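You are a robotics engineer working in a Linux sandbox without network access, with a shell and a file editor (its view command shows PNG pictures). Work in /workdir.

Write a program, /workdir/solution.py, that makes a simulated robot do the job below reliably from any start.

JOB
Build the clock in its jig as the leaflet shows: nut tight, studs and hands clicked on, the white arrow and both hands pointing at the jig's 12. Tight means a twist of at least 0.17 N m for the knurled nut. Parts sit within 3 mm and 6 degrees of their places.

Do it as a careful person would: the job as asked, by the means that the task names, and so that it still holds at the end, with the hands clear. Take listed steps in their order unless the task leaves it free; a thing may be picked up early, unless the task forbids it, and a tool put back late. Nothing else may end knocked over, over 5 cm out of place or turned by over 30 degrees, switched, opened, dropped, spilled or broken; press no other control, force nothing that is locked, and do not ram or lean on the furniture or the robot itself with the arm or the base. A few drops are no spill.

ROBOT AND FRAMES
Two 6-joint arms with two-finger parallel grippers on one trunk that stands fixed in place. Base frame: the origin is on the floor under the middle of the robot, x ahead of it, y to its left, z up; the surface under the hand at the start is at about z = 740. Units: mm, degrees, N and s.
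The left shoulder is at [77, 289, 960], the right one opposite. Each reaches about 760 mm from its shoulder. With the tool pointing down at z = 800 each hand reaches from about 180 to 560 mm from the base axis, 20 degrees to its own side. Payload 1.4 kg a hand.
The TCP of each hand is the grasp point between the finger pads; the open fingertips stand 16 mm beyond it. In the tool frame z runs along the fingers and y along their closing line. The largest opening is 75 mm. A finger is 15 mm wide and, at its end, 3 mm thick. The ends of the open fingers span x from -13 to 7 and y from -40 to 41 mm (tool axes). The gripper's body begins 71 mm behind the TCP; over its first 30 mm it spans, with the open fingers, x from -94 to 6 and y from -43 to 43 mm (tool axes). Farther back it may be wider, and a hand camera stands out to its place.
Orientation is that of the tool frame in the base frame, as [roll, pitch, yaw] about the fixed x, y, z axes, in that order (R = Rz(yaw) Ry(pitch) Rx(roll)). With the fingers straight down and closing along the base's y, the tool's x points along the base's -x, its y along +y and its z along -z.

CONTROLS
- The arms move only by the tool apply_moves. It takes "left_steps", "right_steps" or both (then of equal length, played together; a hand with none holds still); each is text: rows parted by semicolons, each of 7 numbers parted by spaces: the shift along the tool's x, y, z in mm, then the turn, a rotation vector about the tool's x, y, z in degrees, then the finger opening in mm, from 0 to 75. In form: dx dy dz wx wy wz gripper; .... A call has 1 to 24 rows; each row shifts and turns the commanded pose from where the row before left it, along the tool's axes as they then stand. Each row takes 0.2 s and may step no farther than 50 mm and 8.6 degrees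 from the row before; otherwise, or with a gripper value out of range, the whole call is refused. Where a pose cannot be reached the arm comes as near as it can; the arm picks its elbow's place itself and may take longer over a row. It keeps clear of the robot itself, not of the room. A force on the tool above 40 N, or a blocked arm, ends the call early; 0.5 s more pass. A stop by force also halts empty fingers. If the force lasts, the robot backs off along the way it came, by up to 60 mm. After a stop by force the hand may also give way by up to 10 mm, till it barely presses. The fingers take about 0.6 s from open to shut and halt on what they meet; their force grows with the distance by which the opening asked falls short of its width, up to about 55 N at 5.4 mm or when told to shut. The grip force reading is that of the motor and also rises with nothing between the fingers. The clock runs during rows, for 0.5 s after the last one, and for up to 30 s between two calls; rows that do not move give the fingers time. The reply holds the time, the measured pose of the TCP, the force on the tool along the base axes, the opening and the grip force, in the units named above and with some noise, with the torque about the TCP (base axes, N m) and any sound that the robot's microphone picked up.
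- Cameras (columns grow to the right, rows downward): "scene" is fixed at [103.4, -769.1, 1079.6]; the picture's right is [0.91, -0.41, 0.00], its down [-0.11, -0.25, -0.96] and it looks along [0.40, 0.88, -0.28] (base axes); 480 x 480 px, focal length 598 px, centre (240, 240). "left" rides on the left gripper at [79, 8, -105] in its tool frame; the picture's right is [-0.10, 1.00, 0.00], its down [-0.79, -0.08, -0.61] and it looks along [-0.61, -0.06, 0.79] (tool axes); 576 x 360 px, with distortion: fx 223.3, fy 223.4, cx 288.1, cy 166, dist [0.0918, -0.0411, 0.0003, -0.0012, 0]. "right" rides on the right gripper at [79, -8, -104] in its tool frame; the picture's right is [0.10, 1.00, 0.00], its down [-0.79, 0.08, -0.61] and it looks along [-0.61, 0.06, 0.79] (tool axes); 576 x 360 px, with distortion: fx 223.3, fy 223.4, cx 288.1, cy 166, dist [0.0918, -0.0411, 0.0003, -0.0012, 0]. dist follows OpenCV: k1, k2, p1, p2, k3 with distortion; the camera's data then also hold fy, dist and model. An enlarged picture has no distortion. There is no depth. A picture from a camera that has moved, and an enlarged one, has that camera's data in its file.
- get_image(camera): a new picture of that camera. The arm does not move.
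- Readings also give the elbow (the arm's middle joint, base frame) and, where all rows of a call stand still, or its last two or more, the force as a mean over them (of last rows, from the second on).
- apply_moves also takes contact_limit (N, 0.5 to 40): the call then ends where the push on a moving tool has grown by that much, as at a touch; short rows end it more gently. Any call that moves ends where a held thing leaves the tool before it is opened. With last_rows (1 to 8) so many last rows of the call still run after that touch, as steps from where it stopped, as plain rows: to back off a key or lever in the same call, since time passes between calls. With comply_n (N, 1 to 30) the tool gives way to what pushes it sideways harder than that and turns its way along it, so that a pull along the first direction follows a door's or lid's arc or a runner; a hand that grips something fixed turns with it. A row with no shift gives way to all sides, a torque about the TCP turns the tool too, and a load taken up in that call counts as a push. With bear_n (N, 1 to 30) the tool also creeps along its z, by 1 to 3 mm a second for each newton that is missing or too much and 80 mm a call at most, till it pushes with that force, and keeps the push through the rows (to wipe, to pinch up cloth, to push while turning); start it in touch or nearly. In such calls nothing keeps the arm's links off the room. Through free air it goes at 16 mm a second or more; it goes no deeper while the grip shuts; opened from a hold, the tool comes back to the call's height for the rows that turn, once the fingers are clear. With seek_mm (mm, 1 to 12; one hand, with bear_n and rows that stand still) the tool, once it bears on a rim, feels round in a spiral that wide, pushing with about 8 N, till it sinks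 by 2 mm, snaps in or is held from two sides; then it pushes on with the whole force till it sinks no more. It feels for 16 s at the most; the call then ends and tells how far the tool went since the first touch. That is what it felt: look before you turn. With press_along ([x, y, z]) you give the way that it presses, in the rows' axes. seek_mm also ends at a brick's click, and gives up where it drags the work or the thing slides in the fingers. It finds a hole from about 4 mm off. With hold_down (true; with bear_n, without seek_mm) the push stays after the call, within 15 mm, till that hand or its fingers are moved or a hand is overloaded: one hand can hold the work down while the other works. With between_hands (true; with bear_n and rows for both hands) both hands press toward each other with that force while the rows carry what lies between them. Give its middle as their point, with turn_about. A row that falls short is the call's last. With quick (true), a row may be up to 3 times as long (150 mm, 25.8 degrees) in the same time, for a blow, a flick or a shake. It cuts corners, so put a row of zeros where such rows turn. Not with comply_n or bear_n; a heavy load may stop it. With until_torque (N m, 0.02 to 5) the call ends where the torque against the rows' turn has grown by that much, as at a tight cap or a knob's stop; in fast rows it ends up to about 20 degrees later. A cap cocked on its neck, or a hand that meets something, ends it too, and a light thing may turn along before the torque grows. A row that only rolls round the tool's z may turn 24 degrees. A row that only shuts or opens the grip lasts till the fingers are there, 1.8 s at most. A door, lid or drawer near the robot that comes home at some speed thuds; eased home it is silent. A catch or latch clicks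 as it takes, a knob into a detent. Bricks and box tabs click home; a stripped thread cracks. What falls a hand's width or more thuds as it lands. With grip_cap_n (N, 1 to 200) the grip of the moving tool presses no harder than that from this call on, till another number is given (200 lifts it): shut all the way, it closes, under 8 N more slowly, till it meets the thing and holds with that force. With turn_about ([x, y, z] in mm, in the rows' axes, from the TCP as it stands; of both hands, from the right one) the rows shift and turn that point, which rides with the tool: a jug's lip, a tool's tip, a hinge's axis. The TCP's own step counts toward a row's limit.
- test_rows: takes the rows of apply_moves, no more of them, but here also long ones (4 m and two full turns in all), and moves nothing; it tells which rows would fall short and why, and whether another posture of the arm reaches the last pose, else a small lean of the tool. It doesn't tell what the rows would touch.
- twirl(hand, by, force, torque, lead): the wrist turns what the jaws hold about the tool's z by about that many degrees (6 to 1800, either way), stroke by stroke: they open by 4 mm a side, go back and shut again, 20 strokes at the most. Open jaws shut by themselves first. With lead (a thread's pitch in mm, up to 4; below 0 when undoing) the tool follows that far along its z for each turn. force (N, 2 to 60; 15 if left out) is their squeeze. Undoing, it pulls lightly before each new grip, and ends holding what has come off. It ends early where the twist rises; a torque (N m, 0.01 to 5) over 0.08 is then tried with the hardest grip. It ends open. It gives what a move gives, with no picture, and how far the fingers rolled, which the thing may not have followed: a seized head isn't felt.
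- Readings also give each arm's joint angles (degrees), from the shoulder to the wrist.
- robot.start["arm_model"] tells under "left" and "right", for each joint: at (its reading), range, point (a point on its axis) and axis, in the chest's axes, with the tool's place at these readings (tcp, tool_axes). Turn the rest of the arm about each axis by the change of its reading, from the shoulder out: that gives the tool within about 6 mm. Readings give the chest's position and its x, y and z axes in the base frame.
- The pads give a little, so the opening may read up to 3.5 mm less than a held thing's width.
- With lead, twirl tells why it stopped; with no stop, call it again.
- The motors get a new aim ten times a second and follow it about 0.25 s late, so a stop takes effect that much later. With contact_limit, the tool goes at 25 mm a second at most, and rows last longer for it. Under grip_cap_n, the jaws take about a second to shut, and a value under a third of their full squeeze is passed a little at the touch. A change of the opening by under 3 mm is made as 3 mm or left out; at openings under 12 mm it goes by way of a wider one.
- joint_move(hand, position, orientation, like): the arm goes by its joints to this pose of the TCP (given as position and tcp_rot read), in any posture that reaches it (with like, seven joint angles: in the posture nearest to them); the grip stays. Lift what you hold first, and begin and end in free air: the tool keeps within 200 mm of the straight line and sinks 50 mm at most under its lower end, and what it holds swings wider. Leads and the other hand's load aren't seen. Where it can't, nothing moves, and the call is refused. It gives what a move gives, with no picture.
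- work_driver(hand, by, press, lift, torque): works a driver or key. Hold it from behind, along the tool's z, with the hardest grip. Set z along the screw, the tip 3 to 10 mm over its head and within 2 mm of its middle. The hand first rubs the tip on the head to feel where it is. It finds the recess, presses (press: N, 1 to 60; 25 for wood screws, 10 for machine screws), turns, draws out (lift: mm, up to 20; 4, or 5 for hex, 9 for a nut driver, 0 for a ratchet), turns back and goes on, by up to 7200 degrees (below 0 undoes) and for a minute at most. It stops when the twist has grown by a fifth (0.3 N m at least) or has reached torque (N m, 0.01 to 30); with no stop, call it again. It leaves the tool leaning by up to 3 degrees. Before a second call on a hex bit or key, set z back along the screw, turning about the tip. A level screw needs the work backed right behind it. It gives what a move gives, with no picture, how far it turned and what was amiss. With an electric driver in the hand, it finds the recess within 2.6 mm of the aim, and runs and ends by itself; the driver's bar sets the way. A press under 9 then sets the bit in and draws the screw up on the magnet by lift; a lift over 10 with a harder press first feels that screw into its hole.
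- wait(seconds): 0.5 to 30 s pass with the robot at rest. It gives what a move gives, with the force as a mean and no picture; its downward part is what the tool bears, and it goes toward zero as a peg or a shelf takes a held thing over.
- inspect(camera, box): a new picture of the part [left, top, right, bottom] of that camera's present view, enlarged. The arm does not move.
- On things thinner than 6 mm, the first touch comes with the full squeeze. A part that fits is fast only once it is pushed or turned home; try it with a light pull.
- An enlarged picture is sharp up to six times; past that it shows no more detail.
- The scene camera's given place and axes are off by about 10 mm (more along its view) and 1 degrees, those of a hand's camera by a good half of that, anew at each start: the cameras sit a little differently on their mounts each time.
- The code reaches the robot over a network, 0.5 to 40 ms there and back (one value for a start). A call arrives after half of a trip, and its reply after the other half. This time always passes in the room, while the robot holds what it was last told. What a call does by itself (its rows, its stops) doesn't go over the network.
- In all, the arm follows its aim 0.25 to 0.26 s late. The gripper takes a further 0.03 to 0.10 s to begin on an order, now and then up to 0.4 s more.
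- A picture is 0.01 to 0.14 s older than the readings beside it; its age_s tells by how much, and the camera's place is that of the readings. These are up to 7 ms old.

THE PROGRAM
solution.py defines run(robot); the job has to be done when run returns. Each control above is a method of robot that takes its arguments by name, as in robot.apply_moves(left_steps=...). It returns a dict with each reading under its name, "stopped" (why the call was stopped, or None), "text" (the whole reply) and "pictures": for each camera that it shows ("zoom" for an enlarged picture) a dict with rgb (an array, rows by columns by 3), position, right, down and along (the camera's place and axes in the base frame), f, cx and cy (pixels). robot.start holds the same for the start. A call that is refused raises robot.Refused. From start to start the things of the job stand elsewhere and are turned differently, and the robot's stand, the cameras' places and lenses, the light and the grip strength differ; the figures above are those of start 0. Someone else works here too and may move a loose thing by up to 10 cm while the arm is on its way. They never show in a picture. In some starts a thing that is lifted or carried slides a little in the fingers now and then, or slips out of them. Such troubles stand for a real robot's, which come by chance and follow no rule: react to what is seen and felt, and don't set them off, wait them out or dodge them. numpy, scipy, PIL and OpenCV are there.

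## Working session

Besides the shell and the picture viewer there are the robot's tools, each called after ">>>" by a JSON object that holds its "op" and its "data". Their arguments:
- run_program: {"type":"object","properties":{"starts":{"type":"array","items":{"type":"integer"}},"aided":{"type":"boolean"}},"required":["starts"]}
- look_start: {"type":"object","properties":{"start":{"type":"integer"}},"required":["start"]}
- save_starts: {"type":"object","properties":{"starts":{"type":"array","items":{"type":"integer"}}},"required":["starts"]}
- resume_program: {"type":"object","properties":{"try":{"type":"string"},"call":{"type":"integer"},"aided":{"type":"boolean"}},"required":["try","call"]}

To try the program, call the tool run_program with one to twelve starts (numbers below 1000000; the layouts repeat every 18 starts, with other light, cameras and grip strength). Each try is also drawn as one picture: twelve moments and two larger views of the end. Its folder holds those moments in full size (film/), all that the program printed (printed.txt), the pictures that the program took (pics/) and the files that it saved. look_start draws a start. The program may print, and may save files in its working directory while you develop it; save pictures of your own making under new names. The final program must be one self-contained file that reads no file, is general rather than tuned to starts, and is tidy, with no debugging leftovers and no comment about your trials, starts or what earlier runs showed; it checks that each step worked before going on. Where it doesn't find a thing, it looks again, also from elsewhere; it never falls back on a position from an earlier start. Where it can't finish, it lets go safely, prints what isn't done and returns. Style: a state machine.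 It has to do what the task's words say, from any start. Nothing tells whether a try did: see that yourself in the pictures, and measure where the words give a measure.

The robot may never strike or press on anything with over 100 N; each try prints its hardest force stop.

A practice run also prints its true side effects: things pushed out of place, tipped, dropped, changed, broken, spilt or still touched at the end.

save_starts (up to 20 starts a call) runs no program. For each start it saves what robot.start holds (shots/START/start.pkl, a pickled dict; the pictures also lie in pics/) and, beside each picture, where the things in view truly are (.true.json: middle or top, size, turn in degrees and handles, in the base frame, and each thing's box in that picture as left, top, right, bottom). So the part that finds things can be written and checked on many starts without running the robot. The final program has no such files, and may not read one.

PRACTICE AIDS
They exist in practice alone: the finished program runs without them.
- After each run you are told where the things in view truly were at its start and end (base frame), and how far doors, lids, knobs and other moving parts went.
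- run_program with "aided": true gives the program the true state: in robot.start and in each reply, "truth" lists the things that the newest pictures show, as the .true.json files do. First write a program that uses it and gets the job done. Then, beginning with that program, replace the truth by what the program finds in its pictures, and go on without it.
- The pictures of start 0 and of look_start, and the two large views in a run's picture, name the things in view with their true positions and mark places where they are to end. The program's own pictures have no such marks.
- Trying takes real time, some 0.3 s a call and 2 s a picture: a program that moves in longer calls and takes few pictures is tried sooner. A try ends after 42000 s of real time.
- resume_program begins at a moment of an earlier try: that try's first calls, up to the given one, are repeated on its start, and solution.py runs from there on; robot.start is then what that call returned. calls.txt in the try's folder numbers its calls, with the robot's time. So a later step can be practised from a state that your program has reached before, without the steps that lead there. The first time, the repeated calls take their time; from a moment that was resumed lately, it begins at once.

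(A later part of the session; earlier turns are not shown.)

```bash
cd /workdir && cat src/plan.py src/grip.py
```

```text
# ---------------------------------------------------------------- grasps and routes

# Where a part can be left: on a flat top, or else in a hole or on the shaft of its base.
Rest = collections.namedtuple('Rest', 'pose base')
Grasp = collections.namedtuple('Grasp', 'arm rest pose')
HOVER = 35.0


def pinch(point, heading, tilt):
    """The tool's pose when its fingertips reach down to the point."""
    pose = shift(*point) @ pointing(heading, tilt) @ shift(-np.interp(tilt, [-33, 0, 50], [-4, 1.5, 7]), 0, -16)
    return raised(pose, point[2] - lowest(pose, TIP))


def over(pose, height=HOVER):
    """The tool's pose that high over this one; next to the trunk it also lies farther out, along the pads."""
    out = np.array([1, 0, 0]) - pose[:3, 1] * pose[0, 1]
    return shift(*height * (UP + out * np.interp(pose[0, 3], [190, 230], [1.3, 0]))) @ pose


def cheapest_chain(source, target, cost, goals, allowed):
    """A* over the edges from node 0 to a goal; the costly test of an edge is made only when it is used."""
    to_go = np.full(max(source.max(), target.max(), *goals) + 1, np.inf)
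    to_go[goals] = 0
    for _ in range(10):
        np.minimum.at(to_go, source, cost + to_go[target])
    queue, done = [(0, 0, 0, [])], set()
    while queue:
        _, spent, node, chain = heapq.heappop(queue)
        if node not in done and (not chain or allowed(chain[-1])):
            if node in goals:
                return chain
            done.add(node)
            for edge in np.flatnonzero(source == node):
                if to_go[target[edge]] < np.inf:
                    total = spent + cost[edge]
                    heapq.heappush(queue, (total + 1.02 * to_go[target[edge]], total, target[edge], chain + [edge]))
    return []


class Planner:
    """Plans how a part gets to a seat: which arm takes it how, and where it is laid down for a new grasp."""

    TWISTS, TILTS = np.mgrid[0:360:10, -40:61:5].reshape(2, -1)
    PINCHES = np.array([pinch((0, 0, 0), *way) for way in zip(TWISTS, TILTS)])
    DODGES = [(0, 2), (2.5, 0), (-2.5, 0), (2.5, 2), (-2.5, 2)]     # along the pads and up, where room is short
    CORNERS = [(x, y * b, z, 1) for x, y, z in ((7, 35, -36), (110, 26, -98), (-95, 43, -46)) for b in BOTH]

    def __init__(self, cell):
        self.cell, self.mishaps = cell, []

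    def clearings(self, part):
        """A few flat, empty places between the things on the table."""
        cell = self.cell
        corners = np.vstack([apply(thing.pose, thing.shape.corners) for thing in (cell.tray, cell.jig, cell.stand)])
        bounds = ConvexHull(corners[:, :2]).equations
        grid = np.mgrid[260:560:15, -330:480:15, 0:1].reshape(3, -1).T.astype(float)
        around = np.vstack([circle(share * (0.5 * part.shape.radius + 21), 0, corners=16) for share in (0.3, 0.65, 1)])
        points = (grid[:, None] + around).reshape(-1, 3)
        heights = cell.support(points)
        points[:, 2] = heights + 4
        empty = (points[:, :2] @ bounds[:, :2].T + bounds[:, 2]).max(axis=1) < 0
        for thing in cell.things:
            if thing is not part and (thing is cell.leaflet or isinstance(thing, Part)):
                near = apart(points.T, at(thing.pose)) < 2 * thing.shape.radius + 15
                empty[near] &= thing.distance(points[near]) > 15
        heights, chosen = heights.reshape(len(grid), -1), []
        grid[:, 2] = heights[:, 0]
        flat = (np.ptp(heights, axis=1) < 1) & (grid[:, 2] < TABLE + BOARD_TOP + 1)
        for spot in sorted(grid[flat & empty.reshape(len(grid), -1).all(axis=1)], key=lambda s: apart(s, (370, 20))):
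            if len(chosen) < 6 and all(apart(spot, other) > 75 for other in chosen):
                chosen.append(spot)
        return chosen

    def relays(self, part):
        kind, tray, rests = part.kind, self.cell.tray, []
        stances = [rz(yaw) @ shift(-kind.shape.middle[0]) for yaw in range(0, 360, 30 if kind.pointed else 360)]
        if kind in STUDS:
            others = [thing for thing in self.cell.things if isinstance(thing, Part) and thing is not part]
            rests = [Rest(tray.pose @ hole, tray) for hole in RACK_HOLES
                     if all(apart(at(tray.pose @ hole), other.middle()) > 25 for other in others)]
            stances = [shift(z=kind.width / 2) @ rz(yaw) @ ry(90) for yaw in range(0, 360, 30)]
        return rests + [Rest(shift(*spot) @ stance, None) for spot in self.clearings(part) for stance in stances]

    def options(self, kind, arm, rest):
        """The grasps of this arm that reach the rest, as rows of twist, tilt against the part, hold and cost."""
        yaw, lean = kind.stance(rest.pose)
        poses = shift(*apply(rest.pose, [0, 0, kind.low])) @ rz(yaw) @ self.PINCHES
        joints = arm.solve_roughly(poses)
        space = np.minimum(room(joints), room(arm.solve_roughly(raised(poses, HOVER + kind.entry / 2))) + 2)
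        tilts = wrap(self.TILTS + np.where(self.TWISTS == 180, -lean, lean))
        askew = (self.TWISTS % 180 > 0) & (lean % 180 > 0)
        cost = np.interp(self.TILTS, [-40, -25, -10, 10, 25, 35, 45, 60], [4.5, 2, 1.3, 1, 1.2, 1.6, 2.3, 4.8])
        cost += np.maximum(14 - space, 0) / 8 + (joints[:, 4] / 70) ** 2 + (joints[:, 5] / 250) ** 2
        cost += np.max([np.maximum(16 - TRUNK.distance(poses[:, :3] @ corner), 0) for corner in self.CORNERS], 0) / 3
        cost += askew * (0.5 + (self.TWISTS % 90 > 0))
        if kind.pointed and kind.snaps:     # the camera has to see the blade beside the fingers
            cost += np.interp(np.abs(wrap(self.TWISTS)), [0, 10, 40, 60, 140], [0.4, 1.5, 1.5, 0.3, 0])
        for mishap in self.mishaps:
            if apart(at(mishap), at(rest.pose)) < 35:
                cost += 1.5 * np.exp(-np.square(poses - mishap)[:, :3, :3].sum(axis=(1, 2)) / 0.3)
        if kind.low < 0:                    # slanted fingers hold a thin ring by their corners alone
            cost += np.maximum(self.TILTS - 20, 0) / 6
        if rest.base:                       # a low camera hardly sees where the hole is
            cost += np.maximum(self.TILTS - 35, 0) / 4
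        holds = (36 * (arm is self.cell.right) + (askew | kind.pointed) * self.TWISTS // 10) * 72 + tilts // 5 % 72
        return np.c_[self.TWISTS, tilts, holds, cost][space > 2.5]

    def tool_pose(self, kind, rest, twist, tilt):
        yaw, lean = kind.stance(rest.pose)
        floor = lowest(rest.pose, kind.shape.corners)
        if kind.low < 0 and not rest.base:  # a ring on a narrow block is taken deeper
            floor -= 8 * (np.median(self.cell.support(at(rest.pose) + circle(16, 0))) < floor - 5)
        pose = rest.pose @ pinch((0, 0, kind.low - (lean == 90)), twist, tilt)
        if lean == 180 or (lean and (twist % 180 or abs(tilt) > 80)):
            own_tilt = wrap(tilt + (lean if twist == 180 else -lean))
            pose = pinch(apply(rest.pose, kind.middle + UP), yaw + twist, own_tilt)
        sunk = floor - lowest(pose, TIP)
        return raised(pose, sunk) if sunk > 0 or lean >= 90 or (lean and twist % 180) else pose

    def roomy(self, part, grasp):
        kind = part.kind
        stations = [(2.5, kind.opening), (HOVER, kind.opening), (2.5, kind.width), (4.5, kind.opening + 4)]
        if lowest(grasp.pose, TIP) < lowest(grasp.rest.pose, kind.body) - 1.5:
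            stations.append((-2.5, kind.width - 2))     # the fingers must not pinch what the part lies on
        return all(self.cell.free(grasp.arm, over(grasp.pose, height), gap, 0.5, [part]) for height, gap in stations)

    def route(self, part, goals, cramped=False):
        """The grasps that bring the part to one of the goals: by turns one takes it and one leaves it."""
        kind, arms = part.kind, self.cell.arms
        rests = [Rest(part.pose, None)] + goals + self.relays(part)
        tables = {(r, a): self.options(kind, arm, rest) for r, rest in enumerate(rests) for a, arm in enumerate(arms)}
        table = np.vstack([np.c_[np.tile(key, (len(rows), 1)), rows] for key, rows in tables.items()])
        (places, sides, twists, tilts, holds), costs = table[:, :5].astype(int).T, table[:, 5]
        options = np.arange(len(table))
        edges = [(places, len(rests) + holds, costs, options)]
        for slack in range(-20, 21, 5) if len(kind.leans) > 1 else (0, 10):  # at a relay it may be let go aslant
            fits = places > (len(goals) if slack else 0)
            slanted = holds - holds % 72 + (holds + slack // 5) % 72
            edges.append([row[fits] for row in (len(rests) + slanted, places, costs + (slack / 10) ** 2, options)])
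        source, target, cost, option = map(np.concatenate, zip(*edges))

        @functools.lru_cache(maxsize=None)
        def grasp(i):
            rest = rests[places[i]]
            pose = self.tool_pose(kind, rest, twists[i], tilts[i])
            for along, up in self.DODGES if cramped and not places[i] else [(0, 0)]:
                found = Grasp(arms[sides[i]], rest, shift(*along * np.cross(pose[:3, 1], UP) + up * UP) @ pose)
                if self.roomy(part, found):
                    return found
            return None

        chain = cheapest_chain(source, target, cost, list(range(1, len(goals) + 1)), lambda edge: grasp(option[edge]))
        return [grasp(option[edge]) for edge in chain] if chain or cramped else self.route(part, goals, True)


# ---------------------------------------------------------------- taking and leaving a part

SIDES = (0, 60, -60)         # from where a part is looked for that does not show


class Lost(Trouble):
    """The part is no longer between the fingers."""


class Grip:
    """One arm's hold on one part, from picking it up to letting it go."""

    def __init__(self, cell, part, grasp):
        self.cell, self.arm, self.part, self.kind = cell, grasp.arm, part, part.kind
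        self.planned = self.taken = self.held = inverse(grasp.pose) @ grasp.rest.pose
        self.askew, self.snaps, self.place = abs(self.planned[1, 2]) > 0.1, cell.snaps(), None

    def snapped(self):
        return self.cell.snaps() > self.snaps

    def look(self, guess, radius, spread, slide, turns=(SAME,)):
        """Finds the part near the guess; spread and turns go by its z and by the fingers' closing line as y."""
        axes = guess @ rz(bearing((inverse(guess) @ self.arm.pose())[:, 1]) - 90)
        view = self.cell.look(self.arm, self.kind.shape, guess, radius + 6, self.part)
        guesses = [axes @ turn @ inverse(axes) @ guess for turn in turns]
        return locate(view, self.kind.shape, guesses, radius, spread, 3, slide, axes)

    def holding(self, give=4):
        return -give - 4 * self.askew < self.arm.gap - self.kind.width < 2 + 6 * self.askew

    def watch(self, radius=6):
        """Sees how the part sits between the fingers."""
        arm, kind = self.arm, self.kind
        if not self.holding():
            raise Lost(f'the {kind.name} is not between the fingers')
        guess = arm.pose() @ (self.taken if radius > 3 else self.held)
        spread = [2, 0.4, 2, 0.5, 3, 8 if kind.pointed else 0.1]
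        yaws = (0, -5, 5, -10, 10, -15, 15) if kind.pointed else (0,)
        match = self.look(guess, radius, spread, arm.camera(), map(rz, yaws))
        if radius > 3 and match.score < 0.45 and not kind.pointed:
            swung = self.look(guess, radius, spread, arm.camera(), map(ry, range(-90, 91, 10)))
            match = swung if swung.score > match.score + 0.15 else match
        if match.score > 0.4 * kind.plain and match.seen > 0.15:
            self.held = inverse(arm.pose()) @ match.pose
        self.part.pose = arm.pose() @ self.held

    def follow(self, pose, radius):
        """Sees where the part lies now, and shifts the pose of the tool along with it."""
        match = self.look(self.part.pose, radius, [radius / 2, radius / 2, 1.3, 0.3, 0.3, 1], SAME)
        if match.seen < 0.3:
            return pose
        if match.score < 0.4 * self.kind.plain or match.weakest < 0.15:
            raise Trouble(f'the {self.kind.name} has moved')
        moved = shift(*at(match.pose) - at(self.part.pose))
        self.part.pose = moved @ self.part.pose
        return moved @ pose

    def pick(self):
        arm, part, kind = self.arm, self.part, self.kind
        pose = part.pose @ inverse(self.planned)
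        to_floor = abs(lowest(pose, TIP) - lowest(part.pose, kind.shape.corners)) < 1
        if to_floor and kind.low > 0 and apart(at(arm.arc_over(pose, 6)), at(pose)) > 4.5:
            pose, to_floor = raised(pose, 1), False
        arm.set_opening(kind.opening)
        self.cell.go(arm, over(pose))
        arm.reach(over(pose, 22), tries=1)
        pose = self.follow(pose, 8)
        for _ in range(3):
            arm.reach(arm.arc_over(pose, 6 * to_floor), 1.5, 3 if to_floor else 1.5, 6)
            before, pose = pose, self.follow(pose, 4)
            if np.linalg.norm(at(pose) - at(before)) < 2:
                break
        if to_floor:
            arm.lower(pose[2, 3] - 3)
        arm.set_opening(0, grip_cap_n=kind.squeeze)
        if not self.holding(2.4 if kind in STUDS else 4):
            raise Lost(f'the fingers missed the {kind.name}')
        self.held = self.taken = shift(*(at(inverse(arm.pose()) @ part.pose) - at(self.planned)) * [1, 0, 1]) @ self.planned
        arm.load = part
        arm.glide(over(pose), 7)
        part.pose = arm.pose() @ self.held

    def placing(self, grasp, place):
        """The tool's pose that puts the part, as it is now held, to this place: upright if the arm allows."""
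        swing = to_step(self.planned @ inverse(self.held))
        for share in (1, 0.75) if self.kind.pointed and grasp.rest.base else (1, 0.6, 0.3, 0):
            if grasp.rest.base and abs(swing[4]) > 25:
                break
            pose = grasp.pose @ from_step(share * swing)
            pose = shift(*apply(place, self.kind.foot) - apply(pose @ self.held, self.kind.foot)) @ pose
            sunk = lowest(place, self.kind.body) - min(lowest(pose @ self.held, self.kind.body), lowest(pose, TIP))
            pose = raised(pose, 0 if grasp.rest.base else sunk)
            if share == 0 or all(self.cell.free(self.arm, raised(pose, height), self.arm.gap, 0)
                                 for height in (2.5, self.kind.entry + 12)):
                return pose
        raise Trouble(f'the {self.kind.name} has turned too far between the fingers')

    def lay(self, grasp):
        """Sets the part down on a flat top."""
        self.cell.go(self.arm, over(grasp.pose))
        self.watch()
        pose = self.placing(grasp, grasp.rest.pose)
        self.arm.reach(self.arm.arc_over(pose, 8), 2, 3, 2)
        self.arm.lower(pose[2, 3] - 2)

    def work_in(self, goal):
        """Wiggles the part down as far as it goes, unless it stands on the tip of the shaft; tells whether it is on."""
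        arm, kind, before = self.arm, self.kind, np.inf
        height = arm.pose()[2, 3] - goal[2, 3]
        if kind.slides and height > kind.entry - 2.5:
            return False
        while height < before - 2.5:
            before = height
            arm.settle(raised(goal, max(height - 8, -3)), swings=6)
            if arm.pose()[2, 3] - goal[2, 3] > max(before - 2.5, kind.home - 1.5):
                arm.stir(raised(goal, before - 1), 3, 3)
            height = arm.pose()[2, 3] - goal[2, 3]
            if kind.slides and apart(at(arm.pose()), at(goal)) > 6:
                return False
            if height < kind.home:
                return True
        return kind.slides and height < kind.entry - 5

    def seen_against(self, base):
        """The held part's pose as seen against the place that it was aimed at."""
        self.watch(2)
        return inverse(self.cell.refit(self.arm, base) @ self.place) @ self.part.pose

    def feel_in(self, goal, base):
        """Stirs a part that has landed near its hole or pin; tells whether it is then seen to be on."""
        arm, kind = self.arm, self.kind
        stirs, side = (1, 2.5) if kind in STUDS else (4, 1.2)
        for left in range(stirs, -1, -1):
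            seen = self.seen_against(base)
            off = np.hypot(*apply(seen, kind.foot)[:2])
            if self.snapped() or off < min(4.5, 2 * (kind.home - seen[2, 3])):
                return self.snapped() or not kind.pointed or abs(yaw_of(seen)) < 2.5
            if off > (5 if kind in STUDS or seen[2, 3] < kind.entry - 6 else 2.3) or not left:
                return False
            arm.stir(raised(goal, max(arm.pose()[2, 3] - goal[2, 3], 3)), 2.7, side)

    def play(self, face):
        """How far the tip of the shaft is seen to lean off the middle of the face."""
        guess = face @ shift(z=PLATE_TOP - POST_TOP - 1)
        view = self.cell.look(self.arm, SPINDLE, guess, 0, self.cell.jig.mounted[0])
        match = locate(view, SPINDLE, [guess], 2.5, [1, 1, 0.5, 0.1, 0.1, 0.1])
        return shift(*at(inverse(guess) @ match.pose)[:2]) if match.score > 0.5 and match.seen > 0.15 else SAME

    def land(self, grasp, goal, place):
        """Takes aim from above the last goal and lowers the part onto its place; returns the new goal."""
        arm, kind, lead = self.arm, self.kind, 4 * self.kind.slides
        arm.reach(raised(goal, kind.entry + 11 + 3 * (kind in HANDS)), tries=1)
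        self.watch()
        frame = self.cell.refit(arm, grasp.rest.base)
        self.place = self.play(frame) @ place if kind in HANDS else place
        goal = self.placing(grasp, frame @ self.place)
        arm.reach(arm.arc_over(raised(goal, kind.entry - lead), 7 + lead), 0.8, 3, 2)
        arm.lower(goal[2, 3] + kind.entry - (3 if kind is MOVEMENTS else 5 if kind in HANDS else 7))
        return goal

    def take_off(self, goal):
        pose = self.arm.pose()
        self.arm.glide(raised(pose, max(goal[2, 3] + self.kind.entry - pose[2, 3], 0) + 8), 5)

    def touch_off(self, grasp, goal, place):
        """Stands a stud on its peg beside the hole; returns the hole's place as the camera would judge it."""
        base = grasp.rest.base
        goal = self.land(grasp, goal, shift(*-7 * unit(at(place)[:2])) @ place)
        excess = np.clip(self.seen_against(base)[2, 3] + self.kind.foot[2], -6, 6)
        ray = unit(at(self.part.pose) - at(self.arm.camera())) @ base.pose[:3, :3]
        doubt = ray * ray[2] + 0.2 * UP
        self.take_off(goal)
        return shift(*doubt * excess / doubt[2]) @ place

    def insert(self, grasp):
        """Brings the part into its hole or onto the shaft, by eye and then by feel."""
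        kind, base = self.kind, grasp.rest.base
        goal, place = grasp.pose, inverse(base.pose) @ grasp.rest.pose
        self.cell.go(self.arm, raised(goal, kind.entry + 25))
        doubtful = self.part.balked or goal[2, 0] > 0.4     # the camera looks along the peg
        for attempt, nearer in enumerate((0, 1.5, -1.5, 0, 3, -3, 1.5, -1.5, 0)):
            if kind in STUDS and attempt == (0 if doubtful else 3):
                place = self.touch_off(grasp, goal, place)
            aside = nearer * kind.slides * unit((inverse(base.pose) @ goal)[:2, 0])
            goal = self.land(grasp, goal, shift(*aside) @ place)
            if self.feel_in(goal, base) if kind.snaps else self.work_in(goal):
                return goal
            self.take_off(goal)
        raise Trouble(f'the {kind.name} does not find its place on the {base.name}')

    def press(self, goal, most):
        """Pushes ever harder till the part is heard to snap."""
        for force in range(7, most + 1, 4):
            if not self.snapped():
                self.arm.settle(goal, (0, 0, -force), 3)
        self.arm.glide(goal)

    def release(self):
        arm = self.arm
        arm.relax()
        if arm.load:
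            self.part.pose, arm.load = arm.pose() @ self.held, None
        arm.set_opening(self.kind.opening)

    def let_go(self):
        self.release()
        self.arm.glide(over(self.arm.pose()), 7)

    def press_again(self, base, place):
        """Takes hold of a part that is at its place on the base, and presses it home."""
        arm, hold = self.arm, place @ inverse(self.planned)
        arm.set_opening(self.kind.opening)
        self.cell.go(arm, over(base.pose @ hold))
        arm.reach(raised(base.pose @ hold, 22), tries=1)
        goal = self.cell.refit(arm, base) @ hold
        arm.reach(raised(goal, 2))
        arm.set_opening(0, grip_cap_n=self.kind.squeeze)
        if self.holding(2.4):
            self.press(goal, 31)
        self.let_go()

    def unhook(self, goal):
        """Lifts a ring that hangs on the shoulder of the thread and lets it slide down anew."""
        arm, shoulder = self.arm, raised(goal, self.kind.entry + THREAD_TOP - PIN_TOP)
        arm.reach(raised(shoulder, -5))
        arm.set_opening(0, grip_cap_n=self.kind.squeeze)
        found = self.holding()
        if found:
            arm.settle(raised(shoulder, 6))
        self.let_go()
        return found


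class Fitter:
    """Brings loose parts to their seats, one grasp at a time, and looks at the outcome of each."""

    def __init__(self, cell):
        self.cell, self.finder, self.planner = cell, Finder(cell), Planner(cell)

    def loose(self, kind):
        return [part for part in self.finder.parts(kind) if not part.seated]

    def look_for(self, kind, near, most=30):
        count = len(self.loose(kind))
        self.finder.search([kind], near, lambda: len(self.loose(kind)) > count, most)

    def misfit(self, arm, part, base, place, turns=()):
        """How the part lies against its place on the base, as a step; None if no side shows it there."""
        guess = self.cell.refit(arm, base) @ place
        view = self.cell.look(arm, part.shape, guess, 12, part)
        axes = shift(*at(guess)) @ rz(bearing(at(guess) - at(view.eye)))
        spread = [1.5, 1.5, 2, 1.5, 1.5, 4] if part.kind.pointed else [0.1, 0.7, 2, 0.1, 0.1, 4]
        match = best_of(fit(view, part.shape, raised(guess, height) @ rz(yaw), spread, belief=raised(axes, height))
                        for height in (0, 2, -2, 4) for yaw in ((0, -5, 5) if part.kind.pointed else (0,)))
        if match.score > 0.4 * part.kind.plain:
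            return to_step(inverse(guess) @ match.pose)
        if not turns:
            return None
        self.cell.face_toward(arm, at(guess), 230, turns[0], 10)
        return self.misfit(arm, part, base, place, turns[1:])

    def slide_home(self, grip, base, place, goal):
        """Frees a part that hangs on the shaft; tells whether it is seen to be home."""
        for _ in range(7):
            if grip.kind.is_home(self.misfit(grip.arm, grip.part, base, place)):
                return True
            if not (grip.kind.slides and grip.unhook(goal)):
                break
        return grip.kind.is_home(self.misfit(grip.arm, grip.part, base, place, SIDES))

    def snap_home(self, grip, base, place, grasp):
        """Presses a part again till it is heard to snap, a stud from other sides too; tells whether it is home."""
        part = grip.part
        for attempt in range(4):
            if grip.snapped():
                return True
            step = self.misfit(grasp.arm, part, base, place, SIDES)
            if step is None or attempt == 3:
                break
            part.pose = base.pose @ place
            grasp = self.press_home(part, base, None if attempt and part.kind in STUDS else grasp) or grasp
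        return part.kind.is_home(step)

    def press_home(self, part, base, grasp=None):
        """Presses once more on a part in its seat, with this grasp or else a new one, which it returns."""
        for grasp in [grasp] if grasp else self.planner.route(part, [Rest(part.pose, base)])[-1:]:
            self.planner.mishaps.append(grasp.pose)
            Grip(self.cell, part, grasp).press_again(base, inverse(base.pose) @ part.pose)
        return grasp

    def seat(self, grip, leave):
        """Puts the held part into its seat, lets go, and makes sure that it is home."""
        part, base = grip.part, leave.rest.base
        place = inverse(base.pose) @ leave.rest.pose
        goal = grip.insert(leave)
        if part.kind.snaps:
            grip.press(goal, 23)
        grip.let_go()
        if self.snap_home(grip, base, place, leave) if part.kind.snaps else self.slide_home(grip, base, place, goal):
            part.pose, part.seated, part.score = base.pose @ place, True, 1.0
            base.mounted.append(part)
        part.balked = not part.seated

    def transfer(self, part, take, leave):
        """One grasp: takes the part from where it lies and leaves it at the next rest."""
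        grip = Grip(self.cell, part, take)
        try:
            grip.pick()
            if leave.rest.base is None:
                grip.lay(leave)
            elif leave.rest.base is self.cell.tray:
                grip.insert(leave)
            else:
                return self.seat(grip, leave)
        except Trouble as trouble:
            print(f'Trying again: {trouble}.')
            self.planner.mishaps.append(leave.pose if take.arm.load else take.pose)
            if take.arm.load and grip.holding():
                take.arm.glide(over(take.arm.pose()), 7)
                grip.lay(take)
            if isinstance(trouble, Displaced):
                raise
        grip.let_go()

    def choose(self, kind, near):
        """The most promising loose part of this kind."""
        if not self.loose(kind):
            self.look_for(kind, near)
        if not self.loose(kind):
            raise Trouble(f'no loose {kind.name} is to be seen')
        return max(self.loose(kind), key=lambda part: part.score - lean_of(part.pose) / 300)

    def next_grasp(self, part, goals):
        """Plans the next grasp, and looks closely whether the part lies as the plan takes it to."""
        for _ in range(3):
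            route, expected = self.planner.route(part, goals), part.pose
            if not self.finder.examine(route[0].arm if route else self.cell.nearer(part.middle()), part):
                return []
            if alike(part.kind, part.pose, expected):
                break
        return self.planner.route(part, goals)[:2]

    def install(self, kind, base, places):
        """Seats one part of this kind at one of the places on the base, and returns it."""
        part = self.choose(kind, at(self.cell.tray.pose))
        for _ in range(14):
            grasps = self.next_grasp(part, [Rest(base.pose @ place, base) for place in places])
            if grasps:
                self.transfer(part, *grasps)
                if part.seated:
                    return part
            else:
                part.score -= 0.5
                self.look_for(kind, part.middle(), 0 if part in self.cell.things else 3)
                part = self.choose(kind, part.middle())
        raise Trouble(f'no grasp brings a {kind.name} to its place')


def alike(kind, pose, other):
    """Whether two sightings of a part agree on how it lies."""
    return np.abs(pose - other)[:3, [0, 2] if kind.pointed else [2]].max() < 0.3
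```

```bash
cd /workdir && cat src/job.py src/models.py
```

```text
# ---------------------------------------------------------------- the state machine

class State(enum.Enum):
    """The steps in the leaflet's order; each value says what is undone as long as the step is."""
    SURVEY = 'the table is not surveyed'
    PARTS = 'the parts are not found'
    MOVEMENT = 'the movement is not in its nest'
    GASKET = 'the gasket is not on the shaft'
    FACE = 'the face is not on the shaft'
    ARROW = "the arrow does not point at the jig's 12"
    WASHER = 'the washer is not on the shaft'
    NUT = 'the nut is not on the thread'
    TIGHTEN = 'the nut is not tight'
    QUARTER_STUDS = 'not all quarter studs are clicked on'
    HOUR_STUDS = 'not all hour studs are clicked on'
    HOUR_HAND = 'the hour hand is not clicked on'
    MINUTE_HAND = 'the minute hand is not clicked on'
    CHECK = 'the finished clock has not passed its check'
    DONE = None


class Job:
    """Runs each state till it has seen that its step worked; after trouble it recovers and tries again."""

    TRIES = 5

    def __init__(self, robot):
        self.robot, self.cell = robot, Cell(robot)
        self.fitter = Fitter(self.cell)
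        self.state, self.seated = State.SURVEY, {}

    def run(self):
        order, failures = list(State), collections.Counter()
        while self.state is not State.DONE and failures[self.state] < self.TRIES:
            try:
                if failures[self.state]:
                    self.recover()
                getattr(self, self.state.name.lower())()
                self.state = order[order.index(self.state) + 1]
            except (Trouble, self.robot.Refused) as trouble:
                print(f'{self.state.name}: {trouble}.')
                failures[self.state] += 1
        self.withdraw()
        undone = [state.value for state in order[order.index(self.state):-1]]
        print(f"Not done: {'; '.join(undone)}." if undone else 'The clock is built.')

    def withdraw(self):
        """Lets go of whatever the hands hold and takes them clear of the work."""
        for arm in sorted(self.cell.arms, key=lambda arm: arm.pose()[2, 3]):
            try:
                arm.anchor()
                arm.load = None
                arm.set_opening(arm.gap + 12)
                arm.glide(over(arm.pose()))
                self.cell.park(arm)
            except (Trouble, self.robot.Refused) as trouble:
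                print(f'While withdrawing: {trouble}.')

    def recover(self):
        """Clears the hands and finds everything anew."""
        cell = self.cell
        self.withdraw()
        if self.state is not State.SURVEY:
            for arm, thing in ((cell.right, cell.tray), (cell.left, cell.jig)):
                thing.move(level(discover(cell, arm, thing.name, at(thing.pose), thing)[1].pose, TABLE))
            view_face(cell, cell.left)
            cell.things = [thing for thing in cell.things if not isinstance(thing, Part) or thing.seated]
            self.parts()

    def mount(self, kind, base, height):
        if kind not in self.seated:
            place = rz(yaw_of(self.cell.jig.pose) - yaw_of(base.pose)) @ shift(z=height)
            self.seated[kind] = self.fitter.install(kind, base, [place])

    def mount_studs(self, kind, hours):
        face = self.cell.face
        while empty := [hour for hour in hours if hour not in self.seated]:
            part = self.fitter.install(kind, face, [FACE_HOLES[hour] for hour in empty])
            self.seated[min(empty, key=lambda hour: apart(at(face.pose @ FACE_HOLES[hour]), at(part.pose)))] = part
        self.make_fast()

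    def clicked_parts(self):
        """The studs and hands on the clock, each with how it is seen to lie against its seat."""
        cell = self.cell
        steps = {part: None for part in cell.face.mounted if part.kind.snaps}
        for turn in SIDES:
            if unseen := [part for part, step in steps.items() if step is None]:
                cell.face_toward(cell.left, at(cell.face.pose), 260, turn, 10)
            for part in unseen:
                steps[part] = self.fitter.misfit(cell.left, part, cell.face, inverse(cell.face.pose) @ part.pose)
        return steps.items()

    def make_fast(self):
        """If a part has been heard to pop loose, presses the parts home again, the highest first."""
        face = self.cell.face

        def loose():
            return sum(part.kind.snaps for part in face.mounted) > self.cell.snaps()

        if loose():
            heights = {part: step[2] for part, step in self.clicked_parts() if step is not None}
            for part in sorted(heights, key=heights.get, reverse=True):
                if loose():
                    self.fitter.press_home(part, face)

    def face_in_jig(self):
        """The step from the face's place in the jig to where it is seen."""
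        cell = self.cell
        face = view_face(cell, cell.left)
        jig = cell.refit(cell.left, cell.jig, 20, range(-12, 13, 3))
        cell.face.move(level(face, cell.face.pose[2, 3]))
        return to_step(inverse(raised(jig, POST_TOP)) @ face)

    def survey(self):
        survey(self.cell)

    def parts(self):
        finder = self.fitter.finder
        finder.search(KINDS, apply(self.cell.tray.pose, [160, -180, 0]),
                      lambda: all(len(finder.parts(kind)) >= kind.count for kind in KINDS), 8)

    def movement(self):
        self.mount(MOVEMENTS, self.cell.jig, PLATE_TOP)

    def gasket(self):
        self.mount(GASKETS, self.seated[MOVEMENTS], CASE_TOP)

    def face(self):
        cell = self.cell
        if apart(at(view_face(cell, cell.left)), at(cell.jig.pose)) > 8:
            FaceCarrier(cell, self.seated[MOVEMENTS]).transfer()
        step = self.face_in_jig()
        if np.abs(step[:3]).max() > 7 or lean_of(from_step(step)) > 2:
            raise Trouble('the face does not lie on the posts')
        cell.face.pose = level(cell.face.pose, TABLE + POST_TOP)
        cell.jig.mounted.append(cell.face)

    def arrow(self):
        """Leaves the arrow a little short of the 12, as the nut draws the face along."""
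        for _ in range(10):
            short = yaw_of(from_step(self.face_in_jig())) - 1
            if abs(short) < 1.3:
                return
            nudge_face(self.cell, -np.clip(1.1 * short + np.sign(short), -60, 60))
        if abs(self.face_in_jig()[5]) > 5:
            raise Trouble('the face does not turn to the 12')

    def washer(self):
        self.mount(WASHERS, self.cell.face, FACE_TOP)

    def nut(self):
        self.mount(NUTS, self.cell.face, FACE_TOP + 8)

    def tighten(self):
        for _ in range(10):
            driver = NutDriver(self.cell, self.seated[NUTS])
            if driver.screw():
                step = self.fitter.misfit(driver.arm, driver.nut, self.cell.face, NUT_SEAT)
                if step is None or step[2] < 2:
                    return
            self.arrow()
        raise Trouble('the nut does not get tight')

    def quarter_studs(self):
        self.mount_studs(QUARTER_STUDS, range(0, 12, 3))

    def hour_studs(self):
        self.mount_studs(HOUR_STUDS, [hour for hour in range(12) if hour % 3])

    def hour_hand(self):
        self.mount(HOUR_HANDS, self.cell.face, 19)
        self.make_fast()

    def minute_hand(self):
        self.mount(MINUTE_HANDS, self.cell.face, 28)
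        self.make_fast()

    def check(self):
        turn = self.face_in_jig()[5]
        if abs(turn) > 6:
            raise Trouble(State.ARROW.value)
        for part, step in self.clicked_parts():
            if step is None:
                raise Trouble(f'a {part.name} is not seen in its place')
            if part.kind.pointed and abs(turn + yaw_of(inverse(self.cell.face.pose) @ part.pose) + step[5]) > 6:
                raise Trouble(f'the {part.name} does not point at the 12')


def run(robot):
    Job(robot).run()


# ---------------------------------------------------------------- the things of the job
# Each shape stands on z = 0; its x axis points at its 12, where it has one.

TABLE = 740.0
BOTH = (1, -1)

BOARD_TOP, RACK_TOP = 9.0, 17.0
RACK_HOLES = [shift(x, y, RACK_TOP) for x in (-44, 0, 44) for y in (-66, -22, 22, 66)]
TRAY = Shape(
    [block(-72, 228, -161.7, 98, 0, BOARD_TOP), block(-60, 60, -84, 84, BOARD_TOP, RACK_TOP)]
    + [block(x - 20, x + 20, -128, -116, BOARD_TOP, RACK_TOP) for x in (-27, 38)]
    + [block(x - half, x + half, y - 11.5, y + 11.5, BOARD_TOP, RACK_TOP)
       for x, y, half in ((104, -77, 11), (104, -129.5, 11), (138.3, -77, 3.5), (143.6, -129.5, 3.5))],
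    [apply(hole, circle(2.9, 0, corners=12)) for hole in RACK_HOLES], spacing=5)

PLATE_TOP, NEST_TOP, POST_TOP = 22.0, 30.5, 42.0
JIG = Shape(
    [block(-110, 130, -100, 100, 0, PLATE_TOP), block(107.5, 129.5, -14, 14, PLATE_TOP, 48),
     block(-37, -29, -37, 37, PLATE_TOP, NEST_TOP)]
    + [block(29, 37, 11.5 * b, 37 * b, PLATE_TOP, NEST_TOP) for b in BOTH]
    + [block(16.5 * a, 29 * a, 29 * b, 37 * b, PLATE_TOP, NEST_TOP) for a in BOTH for b in BOTH]
    + [cylinder(9, PLATE_TOP, POST_TOP, 60 * a, 60 * b, 20) for a in BOTH for b in BOTH],
    spacing=4)

STAND_TOP, FACE_TOP = 39.0, 6.0
STAND = Shape([block(-150, 150, -130, 130, 0, BOARD_TOP)]
              + [block(-60, 60, 44 * b, 56 * b, BOARD_TOP, STAND_TOP) for b in BOTH], spacing=6)
FACE_HOLES = [rz(-30 * hour) @ shift(84, 0, FACE_TOP) for hour in range(12)]
ARROW = polygon([(55, -9), (73.5, 0), (55, 9)], FACE_TOP)
FACE = Shape(
    [cylinder(100, 0, FACE_TOP, corners=96)],
    [ARROW, circle(4.35, FACE_TOP, corners=20), circle(7, FACE_TOP, corners=24)]
    + [apply(hole, circle(r, 0, corners=12)) for hole in FACE_HOLES for r in (2.75, 4.3)], spacing=4)


@functools.lru_cache(maxsize=None)
def studded_face(*studs):
    """The face with these studs on it, each given as its radius, x and y."""
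    heads = [cylinder(radius, FACE_TOP, FACE_TOP + 9.7, x, y, 16) for radius, x, y in studs]
    return Shape(FACE.solids + heads, FACE.marks, spacing=4)


LEAFLET = Shape(
    [Solid(polygon(oblong(0, 150, -210, 210), 0), polygon(oblong(146, 150, -210, 210), 263))],
    [apply(shift(-0.5) @ ry(29), [(0, y, z) for y, z in oblong(*panel)])
     for panel in ((-101, 0, 10, 274), (101, 202, 10, 274), (-202, 202, 98, 186))], spacing=10)

CASE_TOP, THREAD_TOP, PIPE_TOP, PIN_TOP = 16.0, 39.0, 47.7, 56.0
SHAFT = [cylinder(4, CASE_TOP, THREAD_TOP), cylinder(2.75, THREAD_TOP, PIPE_TOP, corners=24),
         cylinder(1.55, PIPE_TOP, PIN_TOP, corners=16)]
SPINDLE = Shape(SHAFT, spacing=0.8)
LETTERING = polygon(oblong(-21, -13, -21, 21), CASE_TOP)
MOVEMENT = Shape([block(-27.6, 27.6, -27.6, 27.6, 0.4, CASE_TOP - 0.4), block(28, 44, -8.5, 8.5, 1, 2)] + SHAFT)


def ring(radius, bore, height, *more):
    return Shape([cylinder(radius, 0, height, corners=48), *more], [circle(bore, height, corners=32)], 0.8)


def stud(*profile):
    head = Solid(*(circle(radius, z) for radius, z in profile), smooth=True)
    return Shape([head, cylinder(2.4, 0.3 - PEG, 0, corners=20)], spacing=0.8)


def clock_hand(bore, length, waist):
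    blade = [(5, -4), (0.6 * length, -waist), (length, 0), (0.6 * length, waist), (5, 4)]
    return ring(7.5, bore, 8, prism(blade, 0, 2.5))


PEG = 5.4
GASKET, WASHER, NUT = ring(14, 4.35, 4), ring(12, 4.3, 2), ring(10.7, 4.3, 10)
QUARTER_STUD = stud((7.95, 0), (7.92, 8.9), (7.6, 9.7), (7.1, 10))
HOUR_STUD = stud((6, 0), (5.97, 9), (5.75, 9.7))
HOUR_HAND, MINUTE_HAND = clock_hand(2.95, 50, 6.5), clock_hand(1.8, 72.5, 4.5)

TRUNK = Shape([block(-150, 160, -440, 440, 800, 864)]
              + [cylinder(61.5, 864, 1025, 60, 300 * b, 16) for b in BOTH], spacing=100)

# A finger's sections in the tool frame: z, least x, and the inner and outer side from its pad.
FINGER = [(16, -4, 0, 2.9), (4.6, -13.7, 0, 4.9), (-11.5, -29.5, 0.9, 7.7), (-32, -58, 0.5, 16.2),
          (-46, -95, 1, 27), (-71, -95, 1, 30)]
HOUSING = [block(-94, 6, -43, 43, -101, -71), cylinder(34, -200, -101, -44, corners=12),
           block(72, 110, -26, 26, -132, -98)]
WRIST = Shape([block(-90, 30, -30, 30, 43, 105), block(-32, 32, -45, 45, -32, 43)], spacing=15)
TIP = np.array([(7, 0, 16), (-4, 0, 16)], float)
OPEN = 75.0
FINGER_EDGE = np.array([(7, outer, z) for z, _, _, outer in FINGER[3::-1]] + [(7, 0, 16)]
                       + [(x, inner, z) for z, x, inner, _ in FINGER[:3]]) + [0, OPEN / 2, 0]
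OPEN_FINGERS = Shape([], [np.vstack([FINGER_EDGE, FINGER_EDGE[-2:0:-1]]) * [1, side, 1] for side in BOTH])


@functools.lru_cache(maxsize=None)
def gripper(gap):
    solids = []
    for side in BOTH:
        loops = [polygon(oblong(x, 7, side * (gap / 2 + inner), side * (gap / 2 + outer)), z)
                 for z, x, inner, outer in FINGER]
        solids += [Solid(lower, upper) for upper, lower in zip(loops, loops[1:])]
    return Shape(solids + HOUSING, spacing=8)
```

```bash
cd /workdir && cat exp/p1.py lg.sh && ./lg.sh 065_start49 1340 1412 | cut -c1-200 | tail -60
```

```text
# ---- dev driver: logs and checkpoints
def _wrap(owner,name,before=None,after=None):
    f=getattr(owner,name) if owner else globals()[name]
    def g(*a,**k):
        if before: before(*a,**k)
        r=f(*a,**k)
        if after: after(r,*a,**k)
        return r
    if owner: setattr(owner,name,g)
    else: globals()[name]=g
def P(p): return '%s y%.0f l%.1f'%(at(p).round(1),yaw_of(p),lean_of(p))
def G(g):
    t=np.degrees(np.arcsin(np.clip(-g.pose[2,0],-1,1)))
    return '%s@%s h%.0f t%.0f %s'%(g.arm.side[0],at(g.rest.pose).round(),bearing(-g.pose[:,0]),t,g.rest.base.name if g.rest.base else '')
_print=print
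def print(*a,**k):
    if k: _print(*a,**k)
    else: say('PRINT',*a)
def st(arm,tag,goal=None):
    say('  ',tag,arm.side[0],(apply(arm.pose(),TIP[0])-apply(goal,TIP[0])).round(1) if goal is not None else at(arm.pose()).round(1),'F',arm.force,'gap %.1f'%arm.gap)
_wrap(Planner,'route',after=lambda r,s,part,goals,*c: say('plan',*c,part.name,at(part.pose).round(1),'y%.0f l%.0f'%part.kind.stance(part.pose),' > '.join(G(g) for g in r)))
_wrap(Fitter,'transfer',before=lambda s,part,a,b: say('LEG',part.name,'l%.0f'%lean_of(part.pose),G(a),'>',G(b)))
_wrap(Arm,'reach',after=lambda r,s,pose,*a,**k: st(s,'reach',pose))
_wrap(Grip,'placing',after=lambda r,s,*a: setattr(Dev,'goal',r))
_wrap(Arm,'lower',after=lambda r,s,z: st(s,'LOWER %.1f'%(s.pose()[2,3]-z),Dev.goal if s.load else None))
_wrap(Grip,'work_in',after=lambda r,s,g: st(s.arm,'WORKED %s %.1f'%(s.kind.name,r),g))
_wrap(Arm,'stir',after=lambda r,s,pose,*a,**k: st(s,'stir',pose))
_wrap(Arm,'set_opening',after=lambda r,s,*a,**k: st(s,'opening %.0f'%s.opening))
_wrap(Arm,'settle',after=lambda r,s,pose,force=(0,0,0),*a,**k: sys._getframe(2).f_code.co_name in('work_in','press','pick','lay','thread','nudge_face') and st(s,'settle %s %s'%(sys._getframe(2).f_code.co_name,np.round(force,1)),pose))
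_wrap(Grip,'watch',after=lambda r,s,*a: say('   held vs plan',(at(s.held)-at(s.planned)).round(1),to_step(s.held@inverse(s.planned))[3:].round(1)))
def _rf(r,*a,**k):
    f=sys._getframe(2)
_wrap(Grip,'seen_against',after=lambda e,s,*a: say('   SEEN',np.r_[apply(e,s.kind.foot)[:2],e[2,3]].round(1),'y%.1f'%yaw_of(e) if s.kind.pointed else ''))
_wrap(Grip,'touch_off',after=lambda r,s,g,goal,place: say('   TOUCH',(at(r)-at(place)).round(1)))
_wrap(Grip,'feel_in',after=lambda r,s,*a: say('   FELT',s.kind.name,r))
_wrap(Grip,'play',after=lambda r,s,*a: say('   play',at(r).round(1)))
_wrap(NutDriver,'turn',after=lambda r,s,p,**k: say('   TURN',len(p),r,s.arm.torque[2]))
_wrap(Job,'face_in_jig',after=lambda r,s: say('   INJIG',r.round(1)))
_wrap(Fitter,'misfit',after=lambda r,s,arm,part,*a: say('MISFIT',part.name,r))
_wrap(Fitter,'install',before=lambda s,kind,*a: save(Dev.job,'install '+kind.name))
_cred=Finder.credible
def _c(view,kind,m,seen):
    r=_cred(view,kind,m,seen)
    if r or seen<.5:
        say('   recognise',kind.name,bool(r),'%.2f/%.2f/%.2f'%(m.score,m.weakest,m.seen),P(m.pose)); overlay(view,[(kind.shape,m.pose)],'rec %s %.2f %s'%(kind.name,m.score,bool(r)),'rec')
        with open('views.pkl','ab') as f: pickle.dump(('recognise',_names()[id(kind.shape)],m.pose,m.score,[pack(view)]),f)
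    return r
Finder.credible=staticmethod(_c)
SKIP=open('/workdir/exp/SKIP').read().split()
for _s in list(State)[:-1]:
    def _b(job,_s=_s):
        save(job,'STATE '+_s.name)
        if _s.name==STOP: raise KeyboardInterrupt
    if _s.name in SKIP: setattr(Job,_s.name.lower(),lambda job:None)
    _wrap(Job,_s.name.lower(),before=_b)
STOP=open('/workdir/exp/STOP').read().strip()
Job.TRIES=3
def run(robot):
    spy=Spy(robot)
    if RESUME:
        Dev.job=restore(RESUME)
        for a in Dev.job.cell.arms: a.offsets=getattr(a,'offsets',0.01*np.eye(6,7))
    else: Dev.job=Job(spy)
    try: Dev.job.run()
    except KeyboardInterrupt: say('stopped for development')
    except Exception: say(traceback.format_exc()); _print(traceback.format_exc()[-200:])
    say('END real %.0f cpu %.0f'%(time.time()-Dev.t0,time.process_time()))
#!/bin/bash
# lg.sh RUN_startN [from] [to] [exclude]  : compact log between two call numbers
cd /workdir; awk -v a=${2:-0} -v b=${3:-99999} '($1+0>=a && $1+0<=b) || $1+0==0' runs/$1/log.txt | sed -e 's/  */ /g' -e 's/\[ /[/g' -e 's/ \]/]/g' -e 's/^ *\([0-9]*\) [0-9]* /\1 /' | grep -vE "${4:-zzzz}" | cut -c1-${W:-170}
0 == checkpoint STATE SURVEY real 0 cpu 1
1340 settle press [0 0 -23] l [-1.3 1.3 -3.7] F [2. -0.6 21.7] gap 10.3
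1343 opening 26 l [499.2 228.3 807.8] F [0.17 0.25 -0.13] gap 26.2
1345 see refit ? 0.82/0.62 [422.4 182. 783.9] yaw -94.8 lean 0.2
1346 see misfit HOUR_STUD 0.68/1.00 [498.4 217.7 794.5] yaw 25.0 lean 0.2
1346 MISFIT hour stud [-0.02 0.01 4.51 0. 0. -0.23]
1347 opening 26 l [496.6 228.1 833.7] F [-0.28 -0.2 -0.96] gap 26.2
1350 reach l [-0.5 0.5 -0.9] F [-3.2 -1. 0.3] gap 26.2
1351 see refit ? 0.80/0.61 [422.3 182.2 783.3] yaw -94.8 lean 0.2
1352 reach l [-0.5 -0.2 -1.4] F [0. 1.1 -0.3] gap 26.2
1353 opening 0 l [498.6 224.7 808.1] F [-0.46 -0.01 0.11] gap 10.6
1354 settle press [0 0 -7] l [-1. 0.3 -1.6] F [0.8 -0.4 5.5] gap 10.6
1355 settle press [0 0 -11] l [-0.5 0.9 -3.] F [0.5 -1.4 9.2] gap 10.6
1356 settle press [0 0 -15] l [-1. 1.1 -4.] F [-1.8 -2.3 13.1] gap 10.6
1357 >> apply_moves heard: snap
1357 settle press [0 0 -19] l [-0.9 1.6 -5.5] F [0.9 -0.8 17.3] gap 10.6
1360 opening 26 l [499. 224.5 807.2] F [0.97 0.28 -0.25] gap 26.6
1361 == checkpoint STATE HOUR_HAND real 2593 cpu 119
1361 == checkpoint install hour hand real 2593 cpu 119
1361 plan hour hand [371.4 -217.1 757.] y-0 l0 r@[371. -217. 757.] h120 t10 > r@[451. 18. 740.] h-0 t10 > l@[451. 18. 740.] h10 t10 > l@[422. 182. 801.] h36 t10 face
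1366 recognise hour hand True 0.81/0.80/1.00 [371. -217.1 757.] y-0 l0.1
1366 plan hour hand [371. -217.1 757.] y-0 l0 r@[371. -217. 757.] h120 t10 > r@[451. 18. 740.] h-0 t10 > l@[451. 18. 740.] h10 t10 > l@[422. 182. 801.] h36 t10 face
1366 LEG hour hand l0 r@[371. -217. 757.] h120 t10 > r@[451. 18. 740.] h-0 t10 
1367 opening 29 r [351.1 -225.2 852.9] F [0.17 -0.11 0.14] gap 28.9
1370 reach r [-1.6 0. -0.9] F [-0.7 -0.8 0.5] gap 28.9
1371 see look HOUR_HAND 0.84/1.00 [372.8 -216.6 756.9] yaw 0.1 lean 0.1
1372 reach r [1.2 0.4 1.1] F [-0.1 -0.4 0.2] gap 28.9
1373 see look HOUR_HAND 0.81/0.98 [373.8 -215.8 756.9] yaw -0.0 lean 0.1
1374 opening 0 r [374. -216.4 778.] F [0.35 0.03 0.29] gap 13.7
1379 see look HOUR_HAND 0.83/0.83 [454.8 21.8 784.9] yaw -120.2 lean 1.3
1379 held vs plan [-0.6 -0.1 1.4] [0.1 1.4 0.6]
1380 reach r [-1.3 -1. -2.5] F [-3.4 -2.4 0.] gap 13.7
1381 LOWER 2.8 r [0.5 -0. 0.8] F [1.1 1. 1.9] gap 13.7
1383 opening 29 r [451.1 19.1 762.1] F [2.03 2.08 0.52] gap 29.6
1384 plan hour hand [451.6 18.3 740.9] y-120 l0 l@[452. 18. 741.] h10 t10 > l@[422. 182. 801.] h36 t10 face
1390 recognise hour hand True 0.81/0.69/1.00 [452.5 17.2 739.9] y-120 l0.0
1390 plan hour hand [452.5 17.2 739.9] y-120 l0 l@[452. 17. 740.] h10 t10 > l@[422. 182. 801.] h36 t10 face
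1390 LEG hour hand l0 l@[452. 17. 740.] h10 t10 > l@[422. 182. 801.] h36 t10 face
1391 opening 29 l [405. 22.5 868.1] F [-0.38 0.33 -0.08] gap 28.9
1394 reach l [-0.8 -1.5 -0.7] F [0.4 -0.2 -1.6] gap 28.9
1395 see look HOUR_HAND 0.84/1.00 [453.1 18.4 740.3] yaw -120.0 lean 0.1
1396 reach l [-0.8 0.9 -0.1] F [1.3 -0.6 -0.1] gap 28.9
1397 see look HOUR_HAND 0.78/1.00 [451.5 18.8 740.6] yaw -120.2 lean 0.0
1398 opening 0 l [452.8 20.1 760.1] F [-0.44 0.43 0.24] gap 13.7
1402 reach l [0.3 0.7 -1.2] F [3. -1.3 0.3] gap 13.7
1403 see look HOUR_HAND 0.78/0.84 [420.6 181.1 830.5] yaw -99.8 lean 0.2
1403 held vs plan [2.8 -0.1 -1.1] [1. -0.1 5.8]
1404 see refit ? 0.78/0.61 [422.5 182.6 783.7] yaw -94.6 lean 0.3
1405 see play SPINDLE 0.50/0.64 [422.6 181.8 762.7] yaw -94.6 lean 0.3
1405 play [0. 0. 0.]
1405 PRINT Trying again: the hour hand has turned too far between the fingers.
1407 >> apply_moves stopped in row 12 (left hand): the held thing left the tool; the commanded pose is now the measured one
1408 PRINT HOUR_HAND: the left arm was stopped: stopped in row 12 (left hand): the held thing left the tool; the commanded pose is now the measured one.
1410 opening 12 l [456.8 16.4 806.] F [0.3 -0.2 0.17] gap 12.2
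```

```bash
cd /workdir && cat exp/ck.py | head -40; ./lg.sh 065_start49 1410 1500 | cut -c1-180 | grep -vE "settle|reach|opening" | head -40; grep -A12 -E "^ *1407" runs/065_start49/calls.txt | cut -c1-200 | head -4
```

```text
# offline: load a checkpoint with the current sources
exec(open('/workdir/exp/lib3.py').read())
class _R:
    class Refused(Exception): pass
def load(path):
    class U(pickle.Unpickler):
        def persistent_load(s,k): return _R if k=='robot' else globals()[k]
    return U(open('/workdir/runs/'+path+'.pkl','rb')).load()
def G(g):
    t=np.degrees(np.arcsin(np.clip(-g.pose[2,0],-1,1)))
    return '%s@%s h%.0f t%.0f %s'%(g.arm.side[0],at(g.rest.pose).round(),bearing(-g.pose[:,0]),t,g.rest.base.name if g.rest.base else '')
def picture(run,n):
    import json
    d=json.load(open('/workdir/runs/%s/pics/%03d_zoom.json'%(run,n))); d['rgb']=cv2.imread('/workdir/runs/%s/pics/%03d_zoom.png'%(run,n))[:,:,::-1].copy(); return d
def view_of(arm,run,n,gap=75):
    d=picture(run,n); arm.joints=joints_for(inverse(arm.foot)@camera_pose(d)@inverse(arm.mount)); v=View(arm,d); v.rgb=d['rgb']; v.call=n
    v.cover(gripper(gap),v.tool,2+v.focal/300); return v
0 == checkpoint STATE SURVEY real 0 cpu 1
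1421 see discover TRAY 0.84/0.93 [268.6 -140.7 739.1] yaw -0.0 lean 0.1
1422 see discover TRAY 0.80/0.93 [268.6 -140.8 739.2] yaw -0.1 lean 0.1
1428 see discover JIG 0.64/0.41 [426. 181.3 737.7] yaw -94.3 lean 0.3
1429 see discover JIG 0.68/0.41 [425.3 181.1 738.5] yaw -94.2 lean 0.0
1432 see view_face ? 0.82/0.92 [422.6 182.6 784.1] yaw -94.9 lean 0.1
1433 see view_face ? 0.78/0.61 [422.5 182.5 784.2] yaw -94.9 lean 0.1
1433 == checkpoint STATE PARTS real 2691 cpu 127
1449 recognise minute hand True 0.81/0.76/1.00 [367.3 -265.9 756.8] y-5 l0.0
1485 recognise hour hand True 0.87/0.80/1.00 [473.8 6.8 739.9] y-135 l0.0
1407 2301.4 s apply_moves
1408 2302.1 s joint_move
1409 2302.8 s joint_move
1410 2304.2 s apply_moves
```

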